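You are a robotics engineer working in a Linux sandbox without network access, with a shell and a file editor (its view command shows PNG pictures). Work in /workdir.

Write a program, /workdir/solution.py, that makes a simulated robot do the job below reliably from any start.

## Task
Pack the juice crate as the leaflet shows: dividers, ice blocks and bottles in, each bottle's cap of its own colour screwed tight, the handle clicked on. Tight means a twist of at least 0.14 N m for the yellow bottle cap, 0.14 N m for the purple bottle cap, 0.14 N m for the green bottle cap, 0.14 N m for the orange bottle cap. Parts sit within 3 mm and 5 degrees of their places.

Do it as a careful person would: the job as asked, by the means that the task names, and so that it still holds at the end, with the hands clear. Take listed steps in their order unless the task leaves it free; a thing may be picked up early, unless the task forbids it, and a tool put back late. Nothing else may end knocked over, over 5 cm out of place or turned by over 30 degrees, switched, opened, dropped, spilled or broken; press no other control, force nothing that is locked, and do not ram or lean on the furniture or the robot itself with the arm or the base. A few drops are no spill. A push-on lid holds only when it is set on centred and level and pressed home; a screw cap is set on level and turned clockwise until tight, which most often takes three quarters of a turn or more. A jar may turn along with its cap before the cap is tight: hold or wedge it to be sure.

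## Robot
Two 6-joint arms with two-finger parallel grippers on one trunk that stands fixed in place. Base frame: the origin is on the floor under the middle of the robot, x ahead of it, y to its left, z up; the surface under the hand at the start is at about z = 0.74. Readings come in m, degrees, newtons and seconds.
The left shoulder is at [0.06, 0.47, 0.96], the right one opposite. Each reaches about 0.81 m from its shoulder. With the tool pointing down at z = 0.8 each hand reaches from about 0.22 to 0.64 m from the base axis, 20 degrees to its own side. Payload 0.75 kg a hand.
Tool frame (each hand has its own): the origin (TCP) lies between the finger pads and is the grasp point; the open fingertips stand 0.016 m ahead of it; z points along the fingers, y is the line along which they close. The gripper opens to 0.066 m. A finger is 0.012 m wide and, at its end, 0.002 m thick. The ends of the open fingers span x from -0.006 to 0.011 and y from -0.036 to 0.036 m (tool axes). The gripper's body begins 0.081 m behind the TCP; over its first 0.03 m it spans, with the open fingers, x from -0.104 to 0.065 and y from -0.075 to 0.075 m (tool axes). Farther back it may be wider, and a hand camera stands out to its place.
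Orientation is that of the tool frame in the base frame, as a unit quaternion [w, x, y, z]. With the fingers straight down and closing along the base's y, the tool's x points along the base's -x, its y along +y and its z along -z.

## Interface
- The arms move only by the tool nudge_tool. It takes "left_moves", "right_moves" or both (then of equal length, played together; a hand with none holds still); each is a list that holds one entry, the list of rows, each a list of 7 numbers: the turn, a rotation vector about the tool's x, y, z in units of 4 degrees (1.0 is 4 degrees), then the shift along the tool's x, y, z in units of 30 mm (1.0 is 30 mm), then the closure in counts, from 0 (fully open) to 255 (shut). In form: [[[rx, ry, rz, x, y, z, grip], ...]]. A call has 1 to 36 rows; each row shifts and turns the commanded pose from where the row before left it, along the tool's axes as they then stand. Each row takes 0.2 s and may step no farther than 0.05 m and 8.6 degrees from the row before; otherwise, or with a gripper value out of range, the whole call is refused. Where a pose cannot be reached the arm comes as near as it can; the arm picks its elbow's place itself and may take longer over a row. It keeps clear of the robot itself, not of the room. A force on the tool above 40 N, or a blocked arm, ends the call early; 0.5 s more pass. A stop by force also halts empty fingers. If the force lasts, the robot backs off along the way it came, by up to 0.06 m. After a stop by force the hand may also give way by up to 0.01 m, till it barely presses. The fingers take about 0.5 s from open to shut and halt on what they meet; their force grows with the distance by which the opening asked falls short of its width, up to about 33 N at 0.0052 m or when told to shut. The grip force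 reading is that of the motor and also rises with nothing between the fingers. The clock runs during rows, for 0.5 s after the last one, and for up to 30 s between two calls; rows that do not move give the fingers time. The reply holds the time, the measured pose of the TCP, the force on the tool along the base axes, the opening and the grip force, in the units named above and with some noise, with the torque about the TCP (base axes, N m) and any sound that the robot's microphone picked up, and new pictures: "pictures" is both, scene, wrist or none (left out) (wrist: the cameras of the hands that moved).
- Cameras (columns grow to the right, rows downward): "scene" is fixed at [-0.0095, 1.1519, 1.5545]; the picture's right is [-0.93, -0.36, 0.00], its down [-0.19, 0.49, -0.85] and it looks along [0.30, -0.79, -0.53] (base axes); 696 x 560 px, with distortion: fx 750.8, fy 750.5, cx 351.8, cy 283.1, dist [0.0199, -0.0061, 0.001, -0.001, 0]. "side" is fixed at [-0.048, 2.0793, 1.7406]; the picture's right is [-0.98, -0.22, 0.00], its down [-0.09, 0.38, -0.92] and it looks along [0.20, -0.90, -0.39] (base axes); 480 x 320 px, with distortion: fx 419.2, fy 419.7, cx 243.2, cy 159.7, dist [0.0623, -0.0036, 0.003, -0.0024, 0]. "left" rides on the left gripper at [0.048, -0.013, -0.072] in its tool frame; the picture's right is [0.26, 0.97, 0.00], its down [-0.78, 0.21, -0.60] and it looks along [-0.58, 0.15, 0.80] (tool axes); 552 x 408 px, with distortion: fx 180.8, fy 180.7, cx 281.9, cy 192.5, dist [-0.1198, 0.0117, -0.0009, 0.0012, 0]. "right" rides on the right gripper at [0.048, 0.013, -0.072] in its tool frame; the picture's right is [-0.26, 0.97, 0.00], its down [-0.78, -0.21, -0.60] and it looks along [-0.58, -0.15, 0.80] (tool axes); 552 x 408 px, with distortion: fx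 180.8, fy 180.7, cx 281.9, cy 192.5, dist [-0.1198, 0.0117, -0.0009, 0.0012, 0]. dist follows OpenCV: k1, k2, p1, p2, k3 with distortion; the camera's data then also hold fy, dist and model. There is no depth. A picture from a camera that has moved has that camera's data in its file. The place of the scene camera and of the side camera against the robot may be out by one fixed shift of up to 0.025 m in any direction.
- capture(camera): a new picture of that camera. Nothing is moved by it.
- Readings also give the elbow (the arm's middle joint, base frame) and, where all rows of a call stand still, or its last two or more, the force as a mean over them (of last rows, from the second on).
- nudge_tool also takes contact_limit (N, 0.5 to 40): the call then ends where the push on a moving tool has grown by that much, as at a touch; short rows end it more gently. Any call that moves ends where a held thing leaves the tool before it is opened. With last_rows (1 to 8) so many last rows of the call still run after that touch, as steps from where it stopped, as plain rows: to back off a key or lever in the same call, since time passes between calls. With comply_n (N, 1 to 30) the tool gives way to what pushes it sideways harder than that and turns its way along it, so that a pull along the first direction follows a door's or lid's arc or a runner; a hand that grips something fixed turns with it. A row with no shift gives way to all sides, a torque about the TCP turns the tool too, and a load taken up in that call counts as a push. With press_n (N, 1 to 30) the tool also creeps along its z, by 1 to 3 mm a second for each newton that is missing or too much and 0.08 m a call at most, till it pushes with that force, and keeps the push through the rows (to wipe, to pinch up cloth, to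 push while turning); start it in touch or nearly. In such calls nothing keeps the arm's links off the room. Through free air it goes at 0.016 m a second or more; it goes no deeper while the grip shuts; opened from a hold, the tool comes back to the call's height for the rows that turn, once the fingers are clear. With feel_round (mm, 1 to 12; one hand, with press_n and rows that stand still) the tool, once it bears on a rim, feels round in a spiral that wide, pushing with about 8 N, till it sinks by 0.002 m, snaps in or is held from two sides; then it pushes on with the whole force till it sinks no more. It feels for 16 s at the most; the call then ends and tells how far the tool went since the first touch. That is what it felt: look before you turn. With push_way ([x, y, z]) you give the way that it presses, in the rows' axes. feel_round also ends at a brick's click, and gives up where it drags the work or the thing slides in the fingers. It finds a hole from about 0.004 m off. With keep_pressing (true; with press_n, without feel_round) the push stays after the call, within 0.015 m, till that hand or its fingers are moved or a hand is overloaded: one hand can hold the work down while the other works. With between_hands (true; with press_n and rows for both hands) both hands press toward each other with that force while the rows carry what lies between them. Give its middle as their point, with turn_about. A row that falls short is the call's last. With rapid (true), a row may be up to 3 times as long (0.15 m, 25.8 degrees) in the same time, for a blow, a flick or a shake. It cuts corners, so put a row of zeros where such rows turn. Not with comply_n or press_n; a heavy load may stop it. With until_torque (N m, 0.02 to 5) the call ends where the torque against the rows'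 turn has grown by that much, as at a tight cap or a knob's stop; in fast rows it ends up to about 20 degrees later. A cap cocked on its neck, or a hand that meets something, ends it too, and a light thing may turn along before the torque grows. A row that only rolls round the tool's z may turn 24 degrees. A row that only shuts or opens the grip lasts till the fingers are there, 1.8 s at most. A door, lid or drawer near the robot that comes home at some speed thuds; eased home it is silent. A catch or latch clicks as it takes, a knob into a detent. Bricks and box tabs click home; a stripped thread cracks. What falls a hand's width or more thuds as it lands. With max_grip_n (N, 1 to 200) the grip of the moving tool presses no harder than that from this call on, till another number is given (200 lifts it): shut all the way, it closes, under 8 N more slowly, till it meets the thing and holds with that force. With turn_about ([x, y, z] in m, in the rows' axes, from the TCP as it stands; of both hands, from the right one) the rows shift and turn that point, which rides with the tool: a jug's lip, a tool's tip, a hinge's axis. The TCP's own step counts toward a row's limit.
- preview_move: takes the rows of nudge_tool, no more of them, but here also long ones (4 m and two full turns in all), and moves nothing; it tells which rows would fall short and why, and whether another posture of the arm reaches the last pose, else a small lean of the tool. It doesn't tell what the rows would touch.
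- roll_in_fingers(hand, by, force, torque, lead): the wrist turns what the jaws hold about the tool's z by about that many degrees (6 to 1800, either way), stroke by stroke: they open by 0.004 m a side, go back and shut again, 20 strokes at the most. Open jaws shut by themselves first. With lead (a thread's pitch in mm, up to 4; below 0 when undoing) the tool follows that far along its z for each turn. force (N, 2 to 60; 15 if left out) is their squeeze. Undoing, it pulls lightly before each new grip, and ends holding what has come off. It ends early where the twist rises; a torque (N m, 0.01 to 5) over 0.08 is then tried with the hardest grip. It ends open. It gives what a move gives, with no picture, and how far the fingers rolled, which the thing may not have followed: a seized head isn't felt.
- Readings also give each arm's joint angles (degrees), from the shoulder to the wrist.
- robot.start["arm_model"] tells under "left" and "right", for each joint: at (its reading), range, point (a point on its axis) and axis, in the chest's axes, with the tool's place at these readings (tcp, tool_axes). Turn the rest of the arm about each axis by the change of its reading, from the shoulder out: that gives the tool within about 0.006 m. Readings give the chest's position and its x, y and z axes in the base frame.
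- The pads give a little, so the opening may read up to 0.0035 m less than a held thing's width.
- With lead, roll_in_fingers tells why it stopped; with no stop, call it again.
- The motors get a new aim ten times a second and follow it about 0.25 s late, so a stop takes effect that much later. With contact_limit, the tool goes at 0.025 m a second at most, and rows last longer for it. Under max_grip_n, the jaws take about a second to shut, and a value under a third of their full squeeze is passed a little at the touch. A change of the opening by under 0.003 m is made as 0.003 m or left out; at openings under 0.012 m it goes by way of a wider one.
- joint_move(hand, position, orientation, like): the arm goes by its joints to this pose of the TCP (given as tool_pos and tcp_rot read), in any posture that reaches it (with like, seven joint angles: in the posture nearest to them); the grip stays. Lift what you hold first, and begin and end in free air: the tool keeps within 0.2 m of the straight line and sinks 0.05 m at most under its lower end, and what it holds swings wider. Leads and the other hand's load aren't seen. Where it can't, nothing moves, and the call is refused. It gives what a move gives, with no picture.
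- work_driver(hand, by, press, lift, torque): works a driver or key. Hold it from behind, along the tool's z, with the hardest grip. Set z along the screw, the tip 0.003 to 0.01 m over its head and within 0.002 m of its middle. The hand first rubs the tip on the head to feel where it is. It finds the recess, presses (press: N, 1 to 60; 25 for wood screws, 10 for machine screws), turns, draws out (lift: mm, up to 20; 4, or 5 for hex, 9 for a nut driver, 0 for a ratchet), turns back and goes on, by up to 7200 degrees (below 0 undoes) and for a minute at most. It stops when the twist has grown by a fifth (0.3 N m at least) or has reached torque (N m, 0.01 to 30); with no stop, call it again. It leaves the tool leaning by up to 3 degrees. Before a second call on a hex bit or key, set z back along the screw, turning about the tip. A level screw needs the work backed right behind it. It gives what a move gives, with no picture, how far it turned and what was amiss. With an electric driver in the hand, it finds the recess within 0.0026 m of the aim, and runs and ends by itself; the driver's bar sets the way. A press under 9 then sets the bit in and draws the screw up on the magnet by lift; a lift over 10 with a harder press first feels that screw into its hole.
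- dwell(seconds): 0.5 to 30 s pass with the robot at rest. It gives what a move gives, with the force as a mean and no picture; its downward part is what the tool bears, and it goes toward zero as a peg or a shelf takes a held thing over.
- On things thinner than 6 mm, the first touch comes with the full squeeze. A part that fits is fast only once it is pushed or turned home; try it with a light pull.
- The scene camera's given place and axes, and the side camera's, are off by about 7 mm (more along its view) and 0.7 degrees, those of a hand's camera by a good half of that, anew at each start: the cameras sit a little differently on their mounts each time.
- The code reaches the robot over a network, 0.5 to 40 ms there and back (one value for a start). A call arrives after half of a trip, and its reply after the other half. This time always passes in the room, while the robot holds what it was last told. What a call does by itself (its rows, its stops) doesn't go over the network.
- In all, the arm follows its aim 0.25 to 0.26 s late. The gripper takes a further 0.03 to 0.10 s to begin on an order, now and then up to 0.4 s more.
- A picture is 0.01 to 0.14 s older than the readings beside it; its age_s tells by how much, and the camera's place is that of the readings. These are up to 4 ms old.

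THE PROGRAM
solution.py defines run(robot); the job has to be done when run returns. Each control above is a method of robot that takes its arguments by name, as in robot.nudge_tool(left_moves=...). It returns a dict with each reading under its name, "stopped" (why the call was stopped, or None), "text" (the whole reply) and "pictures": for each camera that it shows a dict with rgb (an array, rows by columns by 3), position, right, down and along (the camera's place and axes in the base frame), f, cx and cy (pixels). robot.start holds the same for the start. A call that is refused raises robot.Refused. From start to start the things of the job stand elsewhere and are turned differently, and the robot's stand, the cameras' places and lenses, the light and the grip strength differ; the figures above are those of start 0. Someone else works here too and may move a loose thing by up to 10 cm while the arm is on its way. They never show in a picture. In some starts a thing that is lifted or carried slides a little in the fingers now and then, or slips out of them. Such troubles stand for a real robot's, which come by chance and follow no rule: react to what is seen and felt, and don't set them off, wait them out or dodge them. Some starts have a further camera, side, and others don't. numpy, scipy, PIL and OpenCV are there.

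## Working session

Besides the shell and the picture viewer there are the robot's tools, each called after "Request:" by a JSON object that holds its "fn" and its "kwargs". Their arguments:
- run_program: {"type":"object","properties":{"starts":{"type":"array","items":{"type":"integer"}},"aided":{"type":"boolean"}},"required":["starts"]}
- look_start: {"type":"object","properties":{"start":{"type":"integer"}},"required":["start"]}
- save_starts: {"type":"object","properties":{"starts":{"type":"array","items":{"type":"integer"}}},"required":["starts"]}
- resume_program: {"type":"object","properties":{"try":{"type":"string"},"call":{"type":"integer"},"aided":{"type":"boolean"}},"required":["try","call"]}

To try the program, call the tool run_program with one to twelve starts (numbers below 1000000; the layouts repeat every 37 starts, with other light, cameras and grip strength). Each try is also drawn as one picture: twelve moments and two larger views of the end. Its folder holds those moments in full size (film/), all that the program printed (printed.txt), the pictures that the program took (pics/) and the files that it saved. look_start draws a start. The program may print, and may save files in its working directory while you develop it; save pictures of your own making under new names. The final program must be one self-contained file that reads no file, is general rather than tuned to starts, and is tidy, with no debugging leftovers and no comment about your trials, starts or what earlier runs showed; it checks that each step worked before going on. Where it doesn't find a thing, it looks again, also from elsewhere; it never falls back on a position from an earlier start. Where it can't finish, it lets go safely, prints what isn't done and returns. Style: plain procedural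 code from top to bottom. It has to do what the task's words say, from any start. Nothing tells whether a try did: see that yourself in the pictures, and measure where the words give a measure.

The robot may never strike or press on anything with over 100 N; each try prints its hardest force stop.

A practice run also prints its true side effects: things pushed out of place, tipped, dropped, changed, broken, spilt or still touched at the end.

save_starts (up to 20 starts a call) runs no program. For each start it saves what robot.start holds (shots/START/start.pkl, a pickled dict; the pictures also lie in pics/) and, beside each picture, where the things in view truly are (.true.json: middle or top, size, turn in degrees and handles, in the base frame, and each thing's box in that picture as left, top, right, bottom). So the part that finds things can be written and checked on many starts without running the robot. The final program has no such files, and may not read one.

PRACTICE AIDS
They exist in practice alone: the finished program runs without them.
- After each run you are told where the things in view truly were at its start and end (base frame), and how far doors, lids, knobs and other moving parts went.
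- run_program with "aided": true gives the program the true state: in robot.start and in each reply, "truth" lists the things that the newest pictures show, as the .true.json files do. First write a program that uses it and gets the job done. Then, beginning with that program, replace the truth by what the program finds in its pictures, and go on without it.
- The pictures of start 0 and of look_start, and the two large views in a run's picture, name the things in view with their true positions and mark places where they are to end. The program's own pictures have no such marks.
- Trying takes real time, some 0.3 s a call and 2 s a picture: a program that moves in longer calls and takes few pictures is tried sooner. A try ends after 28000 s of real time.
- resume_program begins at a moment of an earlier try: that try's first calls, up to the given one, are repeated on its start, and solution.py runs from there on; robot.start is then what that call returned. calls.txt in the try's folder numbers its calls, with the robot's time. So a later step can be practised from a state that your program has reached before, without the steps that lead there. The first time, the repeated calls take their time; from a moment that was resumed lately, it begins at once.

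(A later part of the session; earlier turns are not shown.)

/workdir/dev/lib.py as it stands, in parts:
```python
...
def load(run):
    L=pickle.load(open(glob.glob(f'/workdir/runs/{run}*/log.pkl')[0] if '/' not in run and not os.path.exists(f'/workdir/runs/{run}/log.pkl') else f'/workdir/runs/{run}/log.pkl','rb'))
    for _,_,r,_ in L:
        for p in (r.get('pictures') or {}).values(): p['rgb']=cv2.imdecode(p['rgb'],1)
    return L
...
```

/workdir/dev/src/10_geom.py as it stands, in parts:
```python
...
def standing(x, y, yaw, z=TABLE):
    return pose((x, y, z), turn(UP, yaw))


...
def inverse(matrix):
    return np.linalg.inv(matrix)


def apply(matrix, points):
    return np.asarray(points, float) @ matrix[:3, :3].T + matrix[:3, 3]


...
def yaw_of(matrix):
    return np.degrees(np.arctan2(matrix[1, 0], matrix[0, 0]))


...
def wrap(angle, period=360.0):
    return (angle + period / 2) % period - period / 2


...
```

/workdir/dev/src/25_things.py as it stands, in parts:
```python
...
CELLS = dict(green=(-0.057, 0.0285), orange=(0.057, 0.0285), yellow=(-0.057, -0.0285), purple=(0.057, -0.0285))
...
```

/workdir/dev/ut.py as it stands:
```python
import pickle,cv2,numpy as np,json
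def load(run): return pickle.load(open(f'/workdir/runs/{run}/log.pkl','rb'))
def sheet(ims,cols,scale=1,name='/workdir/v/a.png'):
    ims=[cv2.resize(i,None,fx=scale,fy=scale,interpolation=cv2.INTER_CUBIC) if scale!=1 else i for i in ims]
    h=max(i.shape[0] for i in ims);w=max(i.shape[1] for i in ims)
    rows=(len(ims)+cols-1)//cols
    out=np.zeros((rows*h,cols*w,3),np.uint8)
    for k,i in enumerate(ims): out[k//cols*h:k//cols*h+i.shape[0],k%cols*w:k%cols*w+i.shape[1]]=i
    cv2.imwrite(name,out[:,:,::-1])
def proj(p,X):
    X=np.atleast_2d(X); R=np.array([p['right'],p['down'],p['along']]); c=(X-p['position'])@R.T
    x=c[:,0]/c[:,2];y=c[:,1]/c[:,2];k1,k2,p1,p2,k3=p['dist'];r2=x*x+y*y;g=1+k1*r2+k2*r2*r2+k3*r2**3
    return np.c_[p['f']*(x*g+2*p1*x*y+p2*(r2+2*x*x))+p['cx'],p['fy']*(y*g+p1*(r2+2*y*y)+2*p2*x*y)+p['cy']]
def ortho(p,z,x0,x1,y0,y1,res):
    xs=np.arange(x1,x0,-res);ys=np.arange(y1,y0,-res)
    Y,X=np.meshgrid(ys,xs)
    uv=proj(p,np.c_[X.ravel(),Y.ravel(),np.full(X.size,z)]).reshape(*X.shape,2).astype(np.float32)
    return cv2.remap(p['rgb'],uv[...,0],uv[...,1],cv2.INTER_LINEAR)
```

Request:
{"fn": "run_program", "kwargs": {"starts": [19,38,39,40,41,43,44,45,46,47,49,50], "aided": true}}

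```text
start 19: the program ran to its end; ended at 1238 s after 468 calls; force stops 0; side effects: none; picture: runs/021_start19/film.png
truly, at the start (base frame, m): juice crate middle [0.497, 0.021, 0.78], turned -95.0 degrees; short divider middle [0.453, 0.291, 0.775], turned -85.0 degrees; short divider middle [0.495, 0.295, 0.775], turned -85.0 degrees; long divider middle [0.537, 0.298, 0.775], turned -85.0 degrees; ice block middle [0.335, 0.248, 0.792], turned 40.0 degrees; ice block middle [0.363, 0.134, 0.792], turned 43.0 degrees; lemon juice bottle middle [0.537, -0.247, 0.8], turned 16.0 degrees; beetroot juice bottle middle [0.483, -0.163, 0.8], turned 51.0 degrees; apple juice bottle middle [0.556, -0.37, 0.8], turned -93.0 degrees; carrot juice bottle middle [0.396, -0.302, 0.8], turned 53.0 degrees; yellow bottle cap middle [0.58, -0.155, 0.748], turned 171.0 degrees; purple bottle cap middle [0.652, -0.059, 0.748], turned -93.0 degrees; green bottle cap middle [0.36, -0.063, 0.748], turned 45.0 degrees; orange bottle cap middle [0.361, -0.202, 0.748], turned 100.0 degrees; carrying handle middle [0.554, 0.467, 0.804], turned 5.0 degrees; divider rack middle [0.495, 0.295, 0.751], turned -85.0 degrees
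truly, at the end (base frame, m): juice crate middle [0.347, 0.013, 0.78], turned -103.0 degrees; short divider middle [0.353, 0.04, 0.777], turned -13.0 degrees; short divider middle [0.34, -0.014, 0.777], turned -13.0 degrees; long divider middle [0.347, 0.013, 0.777], turned -103.0 degrees; ice block middle [0.319, 0.02, 0.8], turned 166.0 degrees; ice block middle [0.375, 0.007, 0.8], turned 77.0 degrees; lemon juice bottle middle [0.363, -0.049, 0.808], turned 78.0 degrees; beetroot juice bottle middle [0.387, 0.061, 0.808], turned -14.0 degrees; apple juice bottle middle [0.306, -0.036, 0.808], turned -107.0 degrees; carrot juice bottle middle [0.332, 0.074, 0.808], turned 166.0 degrees; yellow bottle cap middle [0.363, -0.049, 0.863], turned 164.0 degrees; purple bottle cap middle [0.387, 0.061, 0.863], turned -166.0 degrees; green bottle cap middle [0.306, -0.036, 0.863], turned 52.0 degrees; orange bottle cap middle [0.332, 0.074, 0.863], turned -180.0 degrees; carrying handle middle [0.347, 0.013, 0.87], turned -103.0 degrees; divider rack middle [0.492, 0.295, 0.751], turned -85.0 degrees
calls 470 wall 1256

start 38: the program ran to its end; ended at 1284 s after 484 calls; force stops 0; side effects: none; picture: runs/021_start38/film.png
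truly, at the start (base frame, m): juice crate middle [0.471, -0.054, 0.78], turned 80.0 degrees; short divider middle [0.49, 0.342, 0.775], turned -118.0 degrees; short divider middle [0.527, 0.322, 0.775], turned -118.0 degrees; long divider middle [0.565, 0.303, 0.775], turned -118.0 degrees; ice block middle [0.662, 0.275, 0.792], turned -68.0 degrees; ice block middle [0.582, 0.181, 0.792], turned 78.0 degrees; lemon juice bottle middle [0.414, -0.345, 0.8], turned 166.0 degrees; beetroot juice bottle middle [0.592, -0.388, 0.8], turned 6.0 degrees; apple juice bottle middle [0.663, -0.292, 0.8], turned -60.0 degrees; carrot juice bottle middle [0.492, -0.288, 0.8], turned -170.0 degrees; yellow bottle cap middle [0.622, -0.137, 0.748], turned -162.0 degrees; purple bottle cap middle [0.336, -0.007, 0.748], turned 178.0 degrees; green bottle cap middle [0.347, 0.181, 0.748], turned -169.0 degrees; orange bottle cap middle [0.292, -0.158, 0.748], turned 30.0 degrees; carrying handle middle [0.566, 0.457, 0.804], turned 12.0 degrees; divider rack middle [0.527, 0.322, 0.751], turned -118.0 degrees
truly, at the end (base frame, m): juice crate middle [0.335, -0.005, 0.78], turned 77.0 degrees; short divider middle [0.341, 0.023, 0.777], turned 167.0 degrees; short divider middle [0.329, -0.032, 0.777], turned 167.0 degrees; long divider middle [0.336, -0.005, 0.777], turned 77.0 degrees; ice block middle [0.308, 0.001, 0.8], turned -102.0 degrees; ice block middle [0.363, -0.011, 0.8], turned -12.0 degrees; lemon juice bottle middle [0.351, -0.066, 0.808], turned 167.0 degrees; beetroot juice bottle middle [0.376, 0.044, 0.808], turned 76.0 degrees; apple juice bottle middle [0.293, -0.054, 0.808], turned -13.0 degrees; carrot juice bottle middle [0.32, 0.056, 0.808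], turned -103.0 degrees; yellow bottle cap middle [0.351, -0.066, 0.863], turned -170.0 degrees; purple bottle cap middle [0.376, 0.044, 0.863], turned 47.0 degrees; green bottle cap middle [0.293, -0.054, 0.863], turned 64.0 degrees; orange bottle cap middle [0.32, 0.056, 0.863], turned 108.0 degrees; carrying handle middle [0.335, -0.005, 0.87], turned -103.0 degrees; divider rack middle [0.523, 0.324, 0.751], turned -118.0 degrees
calls 486 wall 1225

start 39: the program ran to its end; ended at 1246 s after 487 calls; force stops 0; side effects: none; picture: runs/021_start39/film.png
truly, at the start (base frame, m): juice crate middle [0.544, 0.02, 0.78], turned -87.0 degrees; short divider middle [0.422, 0.248, 0.775], turned -92.0 degrees; short divider middle [0.464, 0.246, 0.775], turned -92.0 degrees; long divider middle [0.506, 0.244, 0.775], turned -92.0 degrees; ice block middle [0.524, 0.503, 0.792], turned -141.0 degrees; ice block middle [0.328, 0.205, 0.792], turned -100.0 degrees; lemon juice bottle middle [0.573, -0.278, 0.8], turned -96.0 degrees; beetroot juice bottle middle [0.333, -0.115, 0.8], turned -108.0 degrees; apple juice bottle middle [0.478, -0.331, 0.8], turned -165.0 degrees; carrot juice bottle middle [0.337, -0.308, 0.8], turned 19.0 degrees; yellow bottle cap middle [0.296, 0.14, 0.748], turned 171.0 degrees; purple bottle cap middle [0.606, -0.369, 0.748], turned -22.0 degrees; green bottle cap middle [0.455, -0.204, 0.748], turned -173.0 degrees; orange bottle cap middle [0.34, 0.069, 0.748], turned -123.0 degrees; carrying handle middle [0.523, 0.388, 0.804], turned 3.0 degrees; divider rack middle [0.464, 0.246, 0.751], turned -92.0 degrees
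truly, at the end (base frame, m): juice crate middle [0.35, 0.006, 0.78], turned -108.0 degrees; short divider middle [0.359, 0.033, 0.777], turned -18.0 degrees; short divider middle [0.341, -0.02, 0.777], turned -18.0 degrees; long divider middle [0.349, 0.006, 0.777], turned -108.0 degrees; ice block middle [0.379, -0.004, 0.8], turned 162.0 degrees; ice block middle [0.324, 0.016, 0.8], turned -109.0 degrees; lemon juice bottle middle [0.34, 0.068, 0.808], turned -19.0 degrees; beetroot juice bottle middle [0.305, -0.038, 0.808], turned -19.0 degrees; apple juice bottle middle [0.394, 0.052, 0.808], turned 161.0 degrees; carrot juice bottle middle [0.359, -0.057, 0.808], turned 71.0 degrees; yellow bottle cap middle [0.34, 0.068, 0.863], turned 158.0 degrees; purple bottle cap middle [0.305, -0.038, 0.863], turned 85.0 degrees; green bottle cap middle [0.394, 0.052, 0.863], turned 112.0 degrees; orange bottle cap middle [0.359, -0.057, 0.863], turned 103.0 degrees; carrying handle middle [0.35, 0.006, 0.87], turned -108.0 degrees; divider rack middle [0.462, 0.247, 0.751], turned -92.0 degrees
calls 489 wall 1182

start 40: the program ran to its end; ended at 1316 s after 523 calls; force stops 0; side effects: none; picture: runs/021_start40/film.png
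truly, at the start (base frame, m): juice crate middle [0.533, 0.014, 0.78], turned -87.0 degrees; short divider middle [0.492, 0.303, 0.775], turned -92.0 degrees; short divider middle [0.534, 0.301, 0.775], turned -92.0 degrees; long divider middle [0.576, 0.3, 0.775], turned -92.0 degrees; ice block middle [0.302, 0.105, 0.792], turned 174.0 degrees; ice block middle [0.424, 0.199, 0.792], turned 71.0 degrees; lemon juice bottle middle [0.496, -0.353, 0.8], turned -81.0 degrees; beetroot juice bottle middle [0.536, -0.173, 0.8], turned 0.0 degrees; apple juice bottle middle [0.341, -0.03, 0.8], turned -108.0 degrees; carrot juice bottle middle [0.473, -0.467, 0.8], turned -118.0 degrees; yellow bottle cap middle [0.511, 0.176, 0.748], turned -13.0 degrees; purple bottle cap middle [0.405, 0.042, 0.748], turned 84.0 degrees; green bottle cap middle [0.377, 0.111, 0.748], turned -142.0 degrees; orange bottle cap middle [0.353, -0.374, 0.748], turned 154.0 degrees; carrying handle middle [0.437, 0.475, 0.804], turned 15.0 degrees
truly, at the end (base frame, m): juice crate middle [0.317, -0.005, 0.78], turned -115.0 degrees; short divider middle [0.329, 0.021, 0.777], turned 155.0 degrees; short divider middle [0.305, -0.03, 0.777], turned -25.0 degrees; long divider middle [0.316, -0.004, 0.777], turned -115.0 degrees; ice block middle [0.343, -0.016, 0.8], turned -25.0 degrees; ice block middle [0.291, 0.006, 0.8], turned -25.0 degrees; lemon juice bottle middle [0.316, 0.057, 0.808], turned -26.0 degrees; beetroot juice bottle middle [0.266, -0.041, 0.808], turned -25.0 degrees; apple juice bottle middle [0.367, 0.036, 0.808], turned -28.0 degrees; carrot juice bottle middle [0.317, -0.069, 0.808], turned -117.0 degrees; yellow bottle cap middle [0.316, 0.057, 0.863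], turned 145.0 degrees; purple bottle cap middle [0.266, -0.041, 0.863], turned 79.0 degrees; green bottle cap middle [0.367, 0.036, 0.863], turned -136.0 degrees; orange bottle cap middle [0.317, -0.069, 0.863], turned -77.0 degrees; carrying handle middle [0.317, -0.005, 0.87], turned 65.0 degrees; divider rack middle [0.53, 0.302, 0.751], turned -92.0 degrees
calls 525 wall 1295

start 41: the program ran to its end; ended at 1351 s after 535 calls; force stops 0; side effects: none; picture: runs/021_start41/film.png
truly, at the start (base frame, m): juice crate middle [0.475, 0.055, 0.78], turned 90.0 degrees; short divider middle [0.568, 0.274, 0.775], turned -84.0 degrees; short divider middle [0.609, 0.278, 0.775], turned -84.0 degrees; long divider middle [0.651, 0.282, 0.775], turned -84.0 degrees; ice block middle [0.418, 0.325, 0.792], turned 3.0 degrees; ice block middle [0.402, 0.515, 0.792], turned 117.0 degrees; lemon juice bottle middle [0.593, -0.453, 0.8], turned -107.0 degrees; beetroot juice bottle middle [0.413, -0.155, 0.8], turned 144.0 degrees; apple juice bottle middle [0.684, -0.213, 0.8], turned 66.0 degrees; carrot juice bottle middle [0.548, -0.137, 0.8], turned 169.0 degrees; yellow bottle cap middle [0.322, -0.334, 0.748], turned -93.0 degrees; purple bottle cap middle [0.351, -0.015, 0.748], turned -101.0 degrees; green bottle cap middle [0.317, -0.112, 0.748], turned 2.0 degrees; orange bottle cap middle [0.364, 0.14, 0.748], turned 89.0 degrees; carrying handle middle [0.433, 0.419, 0.804], turned -10.0 degrees
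truly, at the end (base frame, m): juice crate middle [0.338, 0.006, 0.78], turned 82.0 degrees; short divider middle [0.342, 0.033, 0.777], turned -8.0 degrees; short divider middle [0.334, -0.022, 0.777], turned -8.0 degrees; long divider middle [0.337, 0.006, 0.777], turned -98.0 degrees; ice block middle [0.31, 0.01, 0.8], turned -98.0 degrees; ice block middle [0.367, 0.003, 0.8], turned 172.0 degrees; lemon juice bottle middle [0.317, 0.066, 0.808], turned -99.0 degrees; beetroot juice bottle middle [0.3, -0.045, 0.808], turned 172.0 degrees; apple juice bottle middle [0.374, 0.059, 0.808], turned 79.0 degrees; carrot juice bottle middle [0.358, -0.054, 0.808], turned 169.0 degrees; yellow bottle cap middle [0.317, 0.066, 0.863], turned -156.0 degrees; purple bottle cap middle [0.3, -0.045, 0.863], turned -45.0 degrees; green bottle cap middle [0.374, 0.059, 0.863], turned 116.0 degrees; orange bottle cap middle [0.358, -0.054, 0.863], turned -6.0 degrees; carrying handle middle [0.338, 0.006, 0.87], turned -98.0 degrees; divider rack middle [0.606, 0.277, 0.751], turned -85.0 degrees
calls 537 wall 1251

start 43: the program ran to its end; ended at 1283 s after 498 calls; force stops 0; side effects: none; picture: runs/021_start43/film.png
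truly, at the start (base frame, m): juice crate middle [0.441, 0.035, 0.78], turned 87.0 degrees; short divider middle [0.6, 0.275, 0.775], turned -113.0 degrees; short divider middle [0.638, 0.258, 0.775], turned -113.0 degrees; long divider middle [0.677, 0.241, 0.775], turned -113.0 degrees; ice block middle [0.304, 0.27, 0.792], turned 118.0 degrees; ice block middle [0.303, 0.048, 0.792], turned -60.0 degrees; lemon juice bottle middle [0.438, -0.288, 0.8], turned -73.0 degrees; beetroot juice bottle middle [0.559, -0.146, 0.8], turned -24.0 degrees; apple juice bottle middle [0.52, -0.486, 0.8], turned -176.0 degrees; carrot juice bottle middle [0.406, -0.182, 0.8], turned 101.0 degrees; yellow bottle cap middle [0.44, 0.201, 0.748], turned 63.0 degrees; purple bottle cap middle [0.306, -0.334, 0.748], turned -149.0 degrees; green bottle cap middle [0.303, -0.179, 0.748], turned -72.0 degrees; orange bottle cap middle [0.59, -0.292, 0.748], turned 13.0 degrees; carrying handle middle [0.528, 0.46, 0.804], turned 25.0 degrees
truly, at the end (base frame, m): juice crate middle [0.333, 0.016, 0.78], turned 72.0 degrees; short divider middle [0.341, 0.043, 0.777], turned 162.0 degrees; short divider middle [0.324, -0.01, 0.777], turned -18.0 degrees; long divider middle [0.332, 0.017, 0.777], turned 72.0 degrees; ice block middle [0.361, 0.007, 0.8], turned 72.0 degrees; ice block middle [0.306, 0.025, 0.8], turned -18.0 degrees; lemon juice bottle middle [0.323, 0.08, 0.808], turned -18.0 degrees; beetroot juice bottle middle [0.286, -0.03, 0.808], turned -19.0 degrees; apple juice bottle middle [0.378, 0.063, 0.808], turned 160.0 degrees; carrot juice bottle middle [0.341, -0.046, 0.808], turned 71.0 degrees; yellow bottle cap middle [0.323, 0.08, 0.863], turned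 173.0 degrees; purple bottle cap middle [0.286, -0.03, 0.863], turned -107.0 degrees; green bottle cap middle [0.378, 0.063, 0.863], turned -144.0 degrees; orange bottle cap middle [0.341, -0.046, 0.863], turned 26.0 degrees; carrying handle middle [0.333, 0.016, 0.87], turned 72.0 degrees
calls 500 wall 1222

start 44: the program ran to its end; ended at 1365 s after 554 calls; force stops 0; side effects: none; picture: runs/021_start44/film.png
truly, at the start (base frame, m): juice crate middle [0.487, 0.041, 0.78], turned -91.0 degrees; short divider middle [0.426, 0.262, 0.775], turned -64.0 degrees; short divider middle [0.463, 0.28, 0.775], turned -64.0 degrees; long divider middle [0.501, 0.298, 0.775], turned -64.0 degrees; ice block middle [0.339, 0.019, 0.792], turned 85.0 degrees; ice block middle [0.363, 0.153, 0.792], turned -129.0 degrees; lemon juice bottle middle [0.475, -0.256, 0.8], turned -149.0 degrees; beetroot juice bottle middle [0.732, -0.301, 0.8], turned 120.0 degrees; apple juice bottle middle [0.584, -0.348, 0.8], turned 174.0 degrees; carrot juice bottle middle [0.634, -0.162, 0.8], turned 140.0 degrees; yellow bottle cap middle [0.302, 0.229, 0.748], turned 86.0 degrees; purple bottle cap middle [0.597, 0.113, 0.748], turned 60.0 degrees; green bottle cap middle [0.359, -0.137, 0.748], turned -77.0 degrees; orange bottle cap middle [0.308, -0.06, 0.748], turned -27.0 degrees; carrying handle middle [0.554, 0.474, 0.804], turned 8.0 degrees; divider rack middle [0.463, 0.28, 0.751], turned -64.0 degrees
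truly, at the end (base frame, m): juice crate middle [0.341, 0.007, 0.78], turned -107.0 degrees; short divider middle [0.349, 0.034, 0.777], turned -17.0 degrees; short divider middle [0.333, -0.02, 0.777], turned -17.0 degrees; long divider middle [0.341, 0.007, 0.777], turned -107.0 degrees; ice block middle [0.37, -0.001, 0.8], turned -17.0 degrees; ice block middle [0.316, 0.015, 0.8], turned -107.0 degrees; lemon juice bottle middle [0.33, 0.069, 0.808], turned -108.0 degrees; beetroot juice bottle middle [0.296, -0.038, 0.808], turned 162.0 degrees; apple juice bottle middle [0.386, 0.053, 0.808], turned 162.0 degrees; carrot juice bottle middle [0.352, -0.055, 0.808], turned 73.0 degrees; yellow bottle cap middle [0.33, 0.069, 0.863], turned 163.0 degrees; purple bottle cap middle [0.296, -0.038, 0.863], turned 18.0 degrees; green bottle cap middle [0.386, 0.053, 0.863], turned 28.0 degrees; orange bottle cap middle [0.352, -0.055, 0.863], turned 173.0 degrees; carrying handle middle [0.341, 0.007, 0.87], turned -107.0 degrees; divider rack middle [0.464, 0.28, 0.751], turned -64.0 degrees
calls 556 wall 1358

start 45: the program ran to its end; ended at 1462 s after 584 calls; force stops 0; side effects: none; picture: runs/021_start45/film.png
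truly, at the start (base frame, m): juice crate middle [0.59, -0.031, 0.78], turned 39.0 degrees; short divider middle [0.574, 0.327, 0.775], turned -108.0 degrees; short divider middle [0.614, 0.314, 0.775], turned -108.0 degrees; long divider middle [0.654, 0.301, 0.775], turned -108.0 degrees; ice block middle [0.434, 0.201, 0.792], turned 11.0 degrees; ice block middle [0.447, 0.33, 0.792], turned 124.0 degrees; lemon juice bottle middle [0.478, -0.293, 0.8], turned 107.0 degrees; beetroot juice bottle middle [0.521, -0.395, 0.8], turned 155.0 degrees; apple juice bottle middle [0.371, -0.12, 0.8], turned 114.0 degrees; carrot juice bottle middle [0.703, -0.338, 0.8], turned 97.0 degrees; yellow bottle cap middle [0.621, -0.194, 0.748], turned -78.0 degrees; purple bottle cap middle [0.363, 0.057, 0.748], turned 56.0 degrees; green bottle cap middle [0.516, 0.145, 0.748], turned 164.0 degrees; orange bottle cap middle [0.371, -0.044, 0.748], turned 154.0 degrees; carrying handle middle [0.621, 0.473, 0.804], turned -27.0 degrees; divider rack middle [0.614, 0.314, 0.751], turned -108.0 degrees
truly, at the end (base frame, m): juice crate middle [0.4, -0.001, 0.78], turned 65.0 degrees; short divider middle [0.411, 0.024, 0.777], turned -25.0 degrees; short divider middle [0.388, -0.027, 0.777], turned 155.0 degrees; long divider middle [0.4, -0.002, 0.777], turned 65.0 degrees; ice block middle [0.373, 0.011, 0.8], turned -24.0 degrees; ice block middle [0.426, -0.014, 0.8], turned 66.0 degrees; lemon juice bottle middle [0.403, -0.065, 0.808], turned 155.0 degrees; beetroot juice bottle middle [0.449, 0.037, 0.808], turned -116.0 degrees; apple juice bottle middle [0.35, -0.039, 0.808], turned 155.0 degrees; carrot juice bottle middle [0.397, 0.062, 0.808], turned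 156.0 degrees; yellow bottle cap middle [0.403, -0.065, 0.863], turned -97.0 degrees; purple bottle cap middle [0.449, 0.037, 0.863], turned 1.0 degrees; green bottle cap middle [0.35, -0.039, 0.863], turned 145.0 degrees; orange bottle cap middle [0.397, 0.062, 0.863], turned -133.0 degrees; carrying handle middle [0.4, -0.001, 0.87], turned -115.0 degrees; divider rack middle [0.608, 0.314, 0.751], turned -109.0 degrees
calls 586 wall 1355

start 46: the program ran to its end; ended at 1233 s after 497 calls; force stops 0; side effects: none; picture: runs/021_start46/film.png
truly, at the start (base frame, m): juice crate middle [0.502, 0.02, 0.78], turned -90.0 degrees; short divider middle [0.519, 0.284, 0.775], turned -94.0 degrees; short divider middle [0.561, 0.281, 0.775], turned -94.0 degrees; long divider middle [0.603, 0.279, 0.775], turned -94.0 degrees; ice block middle [0.372, 0.123, 0.792], turned -115.0 degrees; ice block middle [0.306, 0.402, 0.792], turned 12.0 degrees; lemon juice bottle middle [0.526, -0.161, 0.8], turned -2.0 degrees; beetroot juice bottle middle [0.635, -0.005, 0.8], turned -130.0 degrees; apple juice bottle middle [0.682, -0.301, 0.8], turned 22.0 degrees; carrot juice bottle middle [0.41, -0.382, 0.8], turned 157.0 degrees; yellow bottle cap middle [0.457, 0.2, 0.748], turned -99.0 degrees; purple bottle cap middle [0.447, -0.267, 0.748], turned 125.0 degrees; green bottle cap middle [0.419, 0.281, 0.748], turned -117.0 degrees; orange bottle cap middle [0.449, -0.194, 0.748], turned 140.0 degrees; carrying handle middle [0.479, 0.471, 0.804], turned 11.0 degrees; divider rack middle [0.561, 0.281, 0.751], turned -94.0 degrees
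truly, at the end (base frame, m): juice crate middle [0.344, 0.01, 0.78], turned -98.0 degrees; short divider middle [0.348, 0.038, 0.777], turned 172.0 degrees; short divider middle [0.34, -0.017, 0.777], turned -8.0 degrees; long divider middle [0.344, 0.01, 0.777], turned -98.0 degrees; ice block middle [0.317, 0.014, 0.8], turned -98.0 degrees; ice block middle [0.373, 0.007, 0.8], turned -7.0 degrees; lemon juice bottle middle [0.324, 0.069, 0.808], turned -9.0 degrees; beetroot juice bottle middle [0.307, -0.042, 0.808], turned -11.0 degrees; apple juice bottle middle [0.379, 0.064, 0.808], turned 82.0 degrees; carrot juice bottle middle [0.365, -0.049, 0.808], turned 170.0 degrees; yellow bottle cap middle [0.324, 0.069, 0.863], turned 166.0 degrees; purple bottle cap middle [0.307, -0.042, 0.863], turned 29.0 degrees; green bottle cap middle [0.379, 0.064, 0.863], turned -178.0 degrees; orange bottle cap middle [0.365, -0.049, 0.863], turned -162.0 degrees; carrying handle middle [0.344, 0.01, 0.87], turned -98.0 degrees; divider rack middle [0.558, 0.282, 0.751], turned -94.0 degrees
calls 499 wall 1230

start 47: the program ran to its end; ended at 1200 s after 468 calls; force stops 0; side effects: none; picture: runs/021_start47/film.png
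truly, at the start (base frame, m): juice crate middle [0.479, 0.004, 0.78], turned -41.0 degrees; short divider middle [0.514, 0.266, 0.775], turned -91.0 degrees; short divider middle [0.556, 0.265, 0.775], turned -91.0 degrees; long divider middle [0.598, 0.265, 0.775], turned -91.0 degrees; ice block middle [0.303, 0.467, 0.792], turned -16.0 degrees; ice block middle [0.428, 0.283, 0.792], turned 78.0 degrees; lemon juice bottle middle [0.512, -0.457, 0.8], turned -70.0 degrees; beetroot juice bottle middle [0.337, -0.471, 0.8], turned 75.0 degrees; apple juice bottle middle [0.54, -0.223, 0.8], turned -149.0 degrees; carrot juice bottle middle [0.343, -0.178, 0.8], turned 6.0 degrees; yellow bottle cap middle [0.386, 0.177, 0.748], turned 130.0 degrees; purple bottle cap middle [0.397, -0.247, 0.748], turned 14.0 degrees; green bottle cap middle [0.306, 0.082, 0.748], turned -43.0 degrees; orange bottle cap middle [0.542, -0.312, 0.748], turned 141.0 degrees; carrying handle middle [0.454, 0.448, 0.804], turned 38.0 degrees; divider rack middle [0.556, 0.265, 0.751], turned -91.0 degrees
truly, at the end (base frame, m): juice crate middle [0.358, 0.014, 0.78], turned -115.0 degrees; short divider middle [0.37, 0.04, 0.777], turned -25.0 degrees; short divider middle [0.346, -0.011, 0.777], turned -25.0 degrees; long divider middle [0.358, 0.015, 0.777], turned -115.0 degrees; ice block middle [0.386, 0.0, 0.8], turned 64.0 degrees; ice block middle [0.333, 0.027, 0.8], turned -26.0 degrees; lemon juice bottle middle [0.357, 0.077, 0.808], turned -26.0 degrees; beetroot juice bottle middle [0.307, -0.023, 0.808], turned -25.0 degrees; apple juice bottle middle [0.408, 0.053, 0.808], turned -116.0 degrees; carrot juice bottle middle [0.36, -0.05, 0.808], turned -27.0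 degrees; yellow bottle cap middle [0.357, 0.077, 0.863], turned -160.0 degrees; purple bottle cap middle [0.307, -0.023, 0.863], turned 71.0 degrees; green bottle cap middle [0.408, 0.053, 0.863], turned 72.0 degrees; orange bottle cap middle [0.36, -0.05, 0.863], turned 122.0 degrees; carrying handle middle [0.358, 0.014, 0.87], turned -115.0 degrees; divider rack middle [0.553, 0.265, 0.751], turned -91.0 degrees
calls 470 wall 1171

start 49: the program ran to its end; ended at 1213 s after 482 calls; force stops 0; side effects: none; picture: runs/021_start49/film.png
truly, at the start (base frame, m): juice crate middle [0.477, 0.037, 0.78], turned 89.0 degrees; short divider middle [0.526, 0.313, 0.775], turned -98.0 degrees; short divider middle [0.567, 0.307, 0.775], turned -98.0 degrees; long divider middle [0.609, 0.301, 0.775], turned -98.0 degrees; ice block middle [0.403, 0.309, 0.792], turned 117.0 degrees; ice block middle [0.307, 0.36, 0.792], turned 168.0 degrees; lemon juice bottle middle [0.536, -0.225, 0.8], turned 92.0 degrees; beetroot juice bottle middle [0.357, -0.175, 0.8], turned 93.0 degrees; apple juice bottle middle [0.72, -0.284, 0.8], turned 125.0 degrees; carrot juice bottle middle [0.443, -0.411, 0.8], turned -78.0 degrees; yellow bottle cap middle [0.3, 0.187, 0.748], turned -88.0 degrees; purple bottle cap middle [0.587, 0.044, 0.748], turned -100.0 degrees; green bottle cap middle [0.432, 0.231, 0.748], turned -4.0 degrees; orange bottle cap middle [0.349, 0.025, 0.748], turned -113.0 degrees; carrying handle middle [0.495, 0.43, 0.804], turned -2.0 degrees
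truly, at the end (base frame, m): juice crate middle [0.33, 0.005, 0.78], turned 80.0 degrees; short divider middle [0.335, 0.033, 0.777], turned 170.0 degrees; short divider middle [0.325, -0.022, 0.777], turned 170.0 degrees; long divider middle [0.33, 0.006, 0.777], turned -100.0 degrees; ice block middle [0.302, 0.011, 0.8], turned 80.0 degrees; ice block middle [0.358, 0.0, 0.8], turned -100.0 degrees; lemon juice bottle middle [0.311, 0.067, 0.808], turned 79.0 degrees; beetroot juice bottle middle [0.291, -0.045, 0.808], turned 170.0 degrees; apple juice bottle middle [0.367, 0.057, 0.808], turned 169.0 degrees; carrot juice bottle middle [0.348, -0.054, 0.808], turned -11.0 degrees; yellow bottle cap middle [0.311, 0.067, 0.863], turned -5.0 degrees; purple bottle cap middle [0.291, -0.045, 0.863], turned -132.0 degrees; green bottle cap middle [0.367, 0.057, 0.863], turned 59.0 degrees; orange bottle cap middle [0.348, -0.054, 0.863], turned 152.0 degrees; carrying handle middle [0.33, 0.005, 0.87], turned -101.0 degrees; divider rack middle [0.564, 0.307, 0.751], turned -98.0 degrees
calls 484 wall 1170

start 50: the program ran to its end; ended at 1431 s after 602 calls; force stops 0; side effects: none; picture: runs/021_start50/film.png
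truly, at the start (base frame, m): juice crate middle [0.551, -0.198, 0.78], turned -1.0 degrees; short divider middle [0.553, 0.18, 0.775], turned -102.0 degrees; short divider middle [0.594, 0.171, 0.775], turned -102.0 degrees; long divider middle [0.635, 0.162, 0.775], turned -102.0 degrees; ice block middle [0.426, -0.038, 0.792], turned -31.0 degrees; ice block middle [0.375, 0.082, 0.792], turned 32.0 degrees; lemon juice bottle middle [0.431, -0.398, 0.8], turned -129.0 degrees; beetroot juice bottle middle [0.36, -0.286, 0.8], turned 119.0 degrees; apple juice bottle middle [0.7, -0.344, 0.8], turned -147.0 degrees; carrot juice bottle middle [0.531, -0.443, 0.8], turned 7.0 degrees; yellow bottle cap middle [0.556, 0.033, 0.748], turned 11.0 degrees; purple bottle cap middle [0.383, -0.128, 0.748], turned 17.0 degrees; green bottle cap middle [0.326, -0.004, 0.748], turned 66.0 degrees; orange bottle cap middle [0.359, -0.387, 0.748], turned -89.0 degrees; carrying handle middle [0.507, 0.357, 0.804], turned 32.0 degrees; divider rack middle [0.594, 0.171, 0.751], turned -102.0 degrees
truly, at the end (base frame, m): juice crate middle [0.34, 0.006, 0.78], turned -102.0 degrees; short divider middle [0.345, 0.033, 0.777], turned -12.0 degrees; short divider middle [0.334, -0.021, 0.777], turned -12.0 degrees; long divider middle [0.339, 0.006, 0.777], turned -102.0 degrees; ice block middle [0.312, 0.012, 0.8], turned 78.0 degrees; ice block middle [0.368, 0.001, 0.8], turned 169.0 degrees; lemon juice bottle middle [0.322, 0.068, 0.808], turned -12.0 degrees; beetroot juice bottle middle [0.299, -0.043, 0.808], turned -12.0 degrees; apple juice bottle middle [0.378, 0.058, 0.808], turned -102.0 degrees; carrot juice bottle middle [0.356, -0.055, 0.808], turned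 76.0 degrees; yellow bottle cap middle [0.322, 0.068, 0.863], turned 64.0 degrees; purple bottle cap middle [0.299, -0.043, 0.863], turned 67.0 degrees; green bottle cap middle [0.378, 0.058, 0.863], turned 149.0 degrees; orange bottle cap middle [0.356, -0.055, 0.863], turned 52.0 degrees; carrying handle middle [0.34, 0.006, 0.87], turned -102.0 degrees
calls 604 wall 1306
```

```bash
cd /workdir/dev; for d in ../runs/021*; do echo "== $(basename $d) $(grep -c lowered $d/notes.txt)"; grep -E "TROUBLE|gone|return rack" $d/notes.txt | cut -c1-110 | head -12; done; python t21.py 021 | sed 's/.*start\([0-9]*\).*|/\1/'; cat t21.py
```

```text
== 021_start19 26
13 51s gone [('yellow bottle', '0.28 0.25 13')]
== 021_start38 19
461 1231s TROUBLE the handle has not clicked on
== 021_start39 14
== 021_start40 22
63 154s gone [('orange bottle', '0.00 0.00 16')]
234 498s TROUBLE the orange bottle is not where it was
363 859s gone [('purple cap', '0.00 0.00 35')]
363 859s TROUBLE the purple cap is not where it was
== 021_start41 19
122 260s return rack 0.0605 ['first ice block']
132 282s return rack 0.0597 []
== 021_start43 23
110 239s return rack 0.101 ['handle']
120 263s return rack 0.101 []
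404 1000s gone [('orange cap', '0.00 0.00 32')]
404 1000s TROUBLE the orange cap is not where it was
== 021_start44 26
204 436s gone [('crate', '0.44 0.43 37')]
204 436s TROUBLE the crate is not where it was
250 536s gone [('crate', '0.18 0.31 49')]
253 541s TROUBLE the orange bottle is not in its place
257 561s gone [('green cap', '0.00 0.00 33')]
257 561s TROUBLE the green cap is not where it was
== 021_start45 22
123 261s return rack 0.047 ['second ice block']
133 281s return rack 0.0469 []
146 312s gone [('purple bottle', '0.04 0.02 13')]
219 452s TROUBLE the yellow bottle has slipped out
== 021_start46 20
66 146s TROUBLE the second short divider has slipped out
95 212s TROUBLE the first ice block has slipped out
196 415s TROUBLE the purple bottle has slipped out
353 823s gone [('handle', '0.22 0.25 14')]
== 021_start47 25
== 021_start49 18
63 152s TROUBLE the second short divider has slipped out
147 312s gone [('green bottle', '0.23 0.79 44')]
147 312s TROUBLE the green bottle is not where it was
213 452s gone [('green cap', '0.00 0.00 31')]
213 452s TROUBLE the green cap is not where it was
== 021_start50 17
139 302s return rack 0.056 ['first ice block']
151 326s return rack 0.0561 []
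179 387s TROUBLE the second ice block has slipped out
187 403s TROUBLE the second ice block has slipped out
279 574s TROUBLE the purple bottle has slipped out
303 621s TROUBLE the orange bottle has slipped out
19 end 0.5 0.8 0.3 0.7 1.1 0.3 1.8 0.2 0.6
38 end 0.8 0.8 0.6 0.8 0.8 1.6 0.7 0.6 0.9
39 end 0.9 0.7 0.2 1.5 2.3 1.0 1.6 0.1 0.4
40 end 0.6 0.9 0.3 1.5 1.6 1.5 1.2 2.7 0.7
41 end 0.9 0.9 0.3 0.4 1.1 0.5 0.6 1.9 0.3
43 end 0.6 0.7 0.2 0.3 0.9 1.1 0.5 1.9 0.4
44 end 0.6 0.3 0.4 1.1 1.9 1.1 1.5 1.0 0.7
45 end 0.7 0.9 0.9 0.5 0.3 1.3 0.8 1.4 0.9
46 end 0.8 1.2 0.6 0.1 1.0 1.4 1.6 0.9 1.0
47 end 0.9 0.5 0.4 0.4 1.6 1.2 0.8 2.1 1.0
49 end 0.7 0.8 0.5 1.1 0.3 1.4 1.3 1.0 1.2
50 end 1.0 0.5 0.3 0.7 1.2 1.5 1.4 1.7 0.9
from lib import *
import re
# final offsets of the parts against their seats (own estimate at the end, and truth at the last picture)
for d in sorted(glob.glob('/workdir/runs/%s*'%sys.argv[1])):
    N=open(d+'/notes.txt').read().split('\n');out=[]
    for i,l in enumerate(N):
        if 'PACKED' in l and 'divider' not in l:
            lo=[x for x in N[:i] if 'lowered' in x][-1]
            f=lambda s:np.array(re.search(r'\[([^\]]*)\]',s).group(1).split(),float)
            out.append('%s %.1f>%.1f'%(l.split()[3][:3],np.hypot(*f(lo)[3:5]),np.hypot(*f(l)[3:5])))
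    L=pickle.load(open(d+'/log.pkl','rb'));st=L[-1][3]['things'];C=st['crate']['pose'];fin=[]
    for n,t in st.items():
        if 'ice' in n or 'bottle' in n or 'divider' in n:
            p=apply(inverse(C),t['pose'][:3,3]);s=np.array([(0,0),(.0285,0),(-.0285,0),(0,.0285),(0,-.0285)]+list(CELLS.values()))
            fin.append('%.1f'%(np.linalg.norm(s-p[:2],axis=1).min()*1e3))
    print(d[-11:],' '.join(out),'| end',' '.join(fin))
```

```bash
cd /workdir/dev; ls ../runs/021_start38 | grep -v state_; grep -A40 "STEP click" ../runs/021_start38/notes.txt | cut -c1-150 | grep -v "line up"; grep -E "^(19[5-9]|20[0-9]|24[0-9]|25[0-9]) " ../runs/021_start44/notes.txt | grep -v -E "down|grip"| cut -c1-150
```

```text
calls.txt
film
film.png
follows.pkl
log.pkl
notes.txt
pics
printed.txt
solution.py
438 1179s STEP click the handle on
438 1179s plan handle ('left', np.float64(0.5), 10, [])
439 1185s reach handle left support 0.97 117 off 1.45 0.0455
442 1189s down [1.1 -0.1 1.0]
443 1190s grip 21.1 [0.8 -0.1 1.2]
444 1192s lifted 0.992 113 [1.0 0.1 0.1 1.7 2.0 0.9]
445 1200s watch 4.88 [392.4 -142.8 910.2] [-0.64 0.64 -0.42]
454 1215s lowered [0.2 -0.2 -0.0 -0.0 1.0 2.9] [4.1 -6.6 -0.7] True 0.91
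455 1218s pressed 20 [1.5 -0.3 11.8] False
456 1220s pressed 26 [-1.3 1.5 14.7] False
457 1224s pressed 32 [0.3 1.4 16.0] False
458 1228s pressed 38 [-2.8 5.5 16.1] False
461 1231s HANDLE False [0.1 0.2 -0.1 -0.0 0.2 1.5] 0.908
461 1231s TROUBLE the handle has not clicked on
461 1231s plan handle ('right', np.float64(0.3), 10, [])
463 1240s reach handle right support 0.91 93.2 off 0.665 0.129
466 1245s down [0.43 -0.09 -0.20]
467 1246s grip 21.3 [0.52 -0.10 0.27]
468 1248s lifted 0.955 48.6 [-0.0 0.7 0.3 -2.4 -0.2 -0.1]
469 1250s watch 6.64 [436.8 153.6 922.9] [-0.64 -0.64 -0.42]
477 1265s lowered [0.16 -0.42 -0.02 0.93 0.06 0.24] [-0.5 -2.5 -1.6] True 0.707
478 1268s pressed 20 [-1.6 -3.4 1.4] True
479 1271s pressed 26 [-4.2 -6.9 18.3] False
482 1274s HANDLE True [0.17 -0.10 -0.14 0.06 0.13 0.38] 0.859
197 416s PACKED yellow bottle [0.0 -0.2 0.1 0.5 -1.2 0.1] 0.922 33.7
197 416s STEP put the purple bottle in
197 416s plan purple bottle ('right', np.float64(3.4), 45, [])
198 423s reach purple bottle right support 0.901 37.2 off 1 2.54
203 429s lifted 0.875 43.5 [-0.3 -0.3 -2.2 0.6 -0.7 0.5]
204 436s gone [('crate', '0.44 0.43 37')]
204 436s TROUBLE the crate is not where it was
240 516s reach orange bottle right support 0.894 33 off 1.44 0.909
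245 522s lifted 0.862 42.2 [-0.0 0.2 0.8 -1.0 0.0 -0.7]
246 528s line up 4.29 [0.6 -0.1 0.0 -3.0 3.1 142.2] 0.761 0.906
249 532s line up 1.47 [0.2 -0.2 -0.1 0.7 -1.2 64.3] 0.793 0.898
250 536s gone [('crate', '0.18 0.31 49')]
250 536s lowered [0.0 0.1 0.2 1.2 -0.1 0.0] [1.2 0.2 1.7] True 0.283
253 541s PACKED orange bottle [0.00 0.00 -0.05 0.98 -0.23 0.00] 0.283 43.5
253 541s TROUBLE the orange bottle is not in its place
255 551s found crate [354.1 11.2 740.0] None 0.886 0 was [354.2 10.1]
255 551s STEP screw the green cap tight
255 551s plan green cap ('right', np.float64(1.8), 20, [])
257 561s gone [('green cap', '0.00 0.00 33')]
257 561s reach green cap right support 0 33.2 off 0.0671 0.00739
257 561s TROUBLE the green cap is not where it was
259 567s found green cap [350.9 -412.6 740.0] None 0.987 0 was [329.2 -335.1]
259 567s plan green cap ('right', np.float64(1.8), 20, [])
```

```bash
cd /workdir/dev; cat > t26.py <<'E'
from lib import *
# true end offsets from the last truth of aided runs
for d in sorted(glob.glob('/workdir/runs/%s*'%sys.argv[1])):
    L=pickle.load(open(d+'/log.pkl','rb'))
    T=[r['truth'] for _,_,r,_ in L if r.get('truth') and sum('juice' in x['name'] and 'leaflet' not in x['name'] for x in r['truth'])>=5][-1]
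    c=[x for x in T if x['name']=='juice crate'][0];C=standing(*c['centre'][:2],c['yaw']);out=[]
    for x in T:
        n=x['name']
        if 'leaflet' in n or not ('ice' in n or 'divider' in n) or 'rack' in n or 'crate' in n: continue
        p=apply(inverse(C),x['centre']);s=np.array([(0,0),(.0285,0),(-.0285,0),(0,.0285),(0,-.0285)]+list(CELLS.values()))
        out.append('%s %.1f/%.0f'%(n[:3],np.linalg.norm(s-p[:2],axis=1).min()*1e3,abs(wrap(x['yaw']-c['yaw'],90))))
    print(d[-7:],' '.join(out))
print(T[0])
E
python t26.py 021
```

```text
start19 sho 0.9/0 sho 1.0/0 lon 0.0/0 ice 0.6/1 ice 0.5/0 lem 1.1/1 bee 1.3/1 app 0.4/4 car 1.0/1
start38 sho 0.5/0 sho 0.9/0 lon 1.0/0 ice 0.9/1 ice 0.5/1 lem 1.4/0 bee 0.4/1 app 1.4/0 car 1.0/0
start39 sho 0.2/0 sho 1.1/0 lon 1.0/0 ice 2.2/0 ice 1.6/1 lem 1.1/1 bee 1.4/1 app 0.9/1 car 0.5/1
start40 sho 0.2/0 sho 0.8/0 lon 1.4/0 ice 1.1/0 ice 1.1/0 lem 1.9/1 bee 3.8/0 app 1.4/3 car 1.8/2
start41 sho 1.2/0 sho 0.2/0 lon 1.0/0 ice 0.2/0 ice 1.2/0 lem 0.8/1 bee 2.4/0 app 0.5/3 car 0.5/3
start43 sho 0.8/0 sho 1.1/0 lon 1.4/0 ice 0.9/0 ice 0.2/0 lem 1.1/0 bee 2.4/1 app 1.6/2 car 1.8/1
start44 sho 0.4/0 sho 0.4/0 lon 0.0/0 ice 1.8/0 ice 2.3/0 lem 0.9/1 bee 1.6/1 app 1.1/1 car 0.9/0
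start45 sho 1.3/0 sho 0.2/0 lon 1.0/0 ice 1.2/1 ice 1.0/1 lem 1.3/0 bee 1.9/1 app 1.6/0 car 1.4/1
start46 sho 0.2/0 sho 1.2/0 lon 0.0/0 ice 1.2/0 ice 1.2/1 lem 1.4/1 bee 1.0/3 app 1.9/0 car 1.6/2
start47 sho 0.2/0 sho 0.8/0 lon 1.0/0 ice 2.9/1 ice 1.3/1 lem 1.0/1 bee 2.8/0 app 0.6/1 car 0.4/2
start49 sho 0.1/0 sho 1.1/0 lon 1.0/0 ice 1.1/0 ice 0.1/0 lem 1.2/1 bee 1.6/0 app 1.3/1 car 2.1/1
start50 sho 1.3/0 sho 0.9/0 lon 1.0/0 ice 0.1/0 ice 0.9/1 lem 2.0/0 bee 1.5/0 app 2.8/0 car 0.7/2
{'name': 'juice crate', 'centre': [0.34, 0.006, 0.78], 'size': [0.23, 0.129, 0.08], 'yaw': -102.0, 'tilt': 0, 'foot_top_z': [0.74, 0.82]}
```

```bash
cd /workdir/dev; cat > t27.py <<'E'
from lib import *
R={}
for d in sorted(sum([glob.glob('/workdir/runs/%s*'%b) for b in sys.argv[1:]],[])):
    if 'HANDLE True' not in open(d+'/notes.txt').read(): continue
    L=pickle.load(open(d+'/log.pkl','rb'));st=L[-1][3]['things'];M=st['crate']['pose']
    T=[r['truth'] for _,_,r,_ in L if r.get('truth') and sum('juice' in x['name'] and 'leaflet' not in x['name'] for x in r['truth'])>=5][-1]
    c=[x for x in T if x['name']=='juice crate'][0];C=standing(*c['centre'][:2],yaw_of(M)+wrap(c['yaw']-yaw_of(M),180))
    for n,t in st.items():
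        if 'ice' not in n and 'bottle' not in n: continue
        own=apply(inverse(M),t['pose'][:3,3])[:2]
        P=[apply(inverse(C),x['centre'])[:2] for x in T if x['name'].endswith('bottle') or x['name']=='ice block']
        tr=min(P,key=lambda p:np.linalg.norm(p-own));s=np.array([(0,.0285),(0,-.0285)]+list(CELLS.values()));s=s[np.linalg.norm(s-own,axis=1).argmin()]
        if np.linalg.norm(tr-own)<.01: R.setdefault(n,[]).append(np.r_[own-s,tr-s,tr-own]*1e3)
for n,v in R.items():
    v=np.array(v);print('%-17s'%n,len(v),'mean',v.mean(0),'sd',v.std(0),'max',np.hypot(*v[:,:2].T).max().round(1),np.sort(np.hypot(*v[:,2:4].T))[-3:])
E
python t27.py 015 016 017 020 021; grep -E "square|STEP (screw|click)" ../runs/021_start40/notes.txt | cut -c1-100
```

```text
first ice block   31 mean [ 0.01  0.42 -0.24  0.55 -0.25  0.13] sd [0.84 0.67 0.82 0.96 0.58 0.5 ] max 2.2 [2.28 2.35 2.39]
second ice block  31 mean [-0.28  0.13 -0.13  0.43  0.16  0.3 ] sd [0.89 0.95 1.01 1.26 0.75 0.6 ] max 2.3 [2.55 2.92 3.37]
green bottle      31 mean [ 0.21  0.09  0.15  0.23 -0.06  0.14] sd [0.92 0.83 1.11 0.97 0.53 0.56] max 2.4 [2.37 2.77 2.86]
yellow bottle     31 mean [ 0.65 -0.43  0.62 -0.21 -0.03  0.22] sd [0.67 0.66 0.79 0.83 0.44 0.56] max 2.5 [1.89 2.   2.55]
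purple bottle     31 mean [-0.45 -1.11 -0.97 -1.21 -0.51 -0.09] sd [0.81 0.76 1.18 0.86 0.71 0.48] max 2.7 [3.37 3.62 3.77]
orange bottle     31 mean [-0.49  0.24 -0.67 -0.28 -0.18 -0.52] sd [0.72 0.45 0.83 0.73 0.41 0.59] max 2.1 [2.09 2.26 2.3 ]
147 322s square first ice block [-0.1 0.0 -0.4 1.4 -0.3 0.6] 0.887
169 374s square second ice block [0.2 0.1 -0.1 -1.7 3.3 0.3] 0.879
181 389s square second ice block [0.07 -0.05 0.41 0.37 -0.55 0.31] 0.983
248 526s STEP screw the green cap tight
299 684s square green bottle [0.3 -0.1 -5.3 0.4 1.2 -0.1] 0.78
308 696s square green bottle [-0.1 -0.1 -0.6 -0.5 1.7 -0.1] 0.995
308 696s STEP screw the yellow cap tight
353 840s square yellow bottle [-0.1 -0.0 -6.0 0.1 -0.1 0.3] 0.898
361 851s square yellow bottle [0.09 -0.00 -0.12 -0.97 -0.58 0.06] 0.96
361 851s STEP screw the purple cap tight
416 1026s square purple bottle [-0.1 -0.0 -5.8 0.9 0.2 0.3] 0.779
426 1048s square purple bottle [0.1 0.0 0.1 -0.2 -1.3 0.1] 0.819
426 1048s STEP screw the orange cap tight
483 1238s square orange bottle [0.4 -0.1 -5.8 0.5 0.5 -0.1] 0.668
495 1252s square orange bottle [-0.02 -0.02 0.06 -0.03 0.22 -0.09] 0.64
495 1252s STEP click the handle on
```

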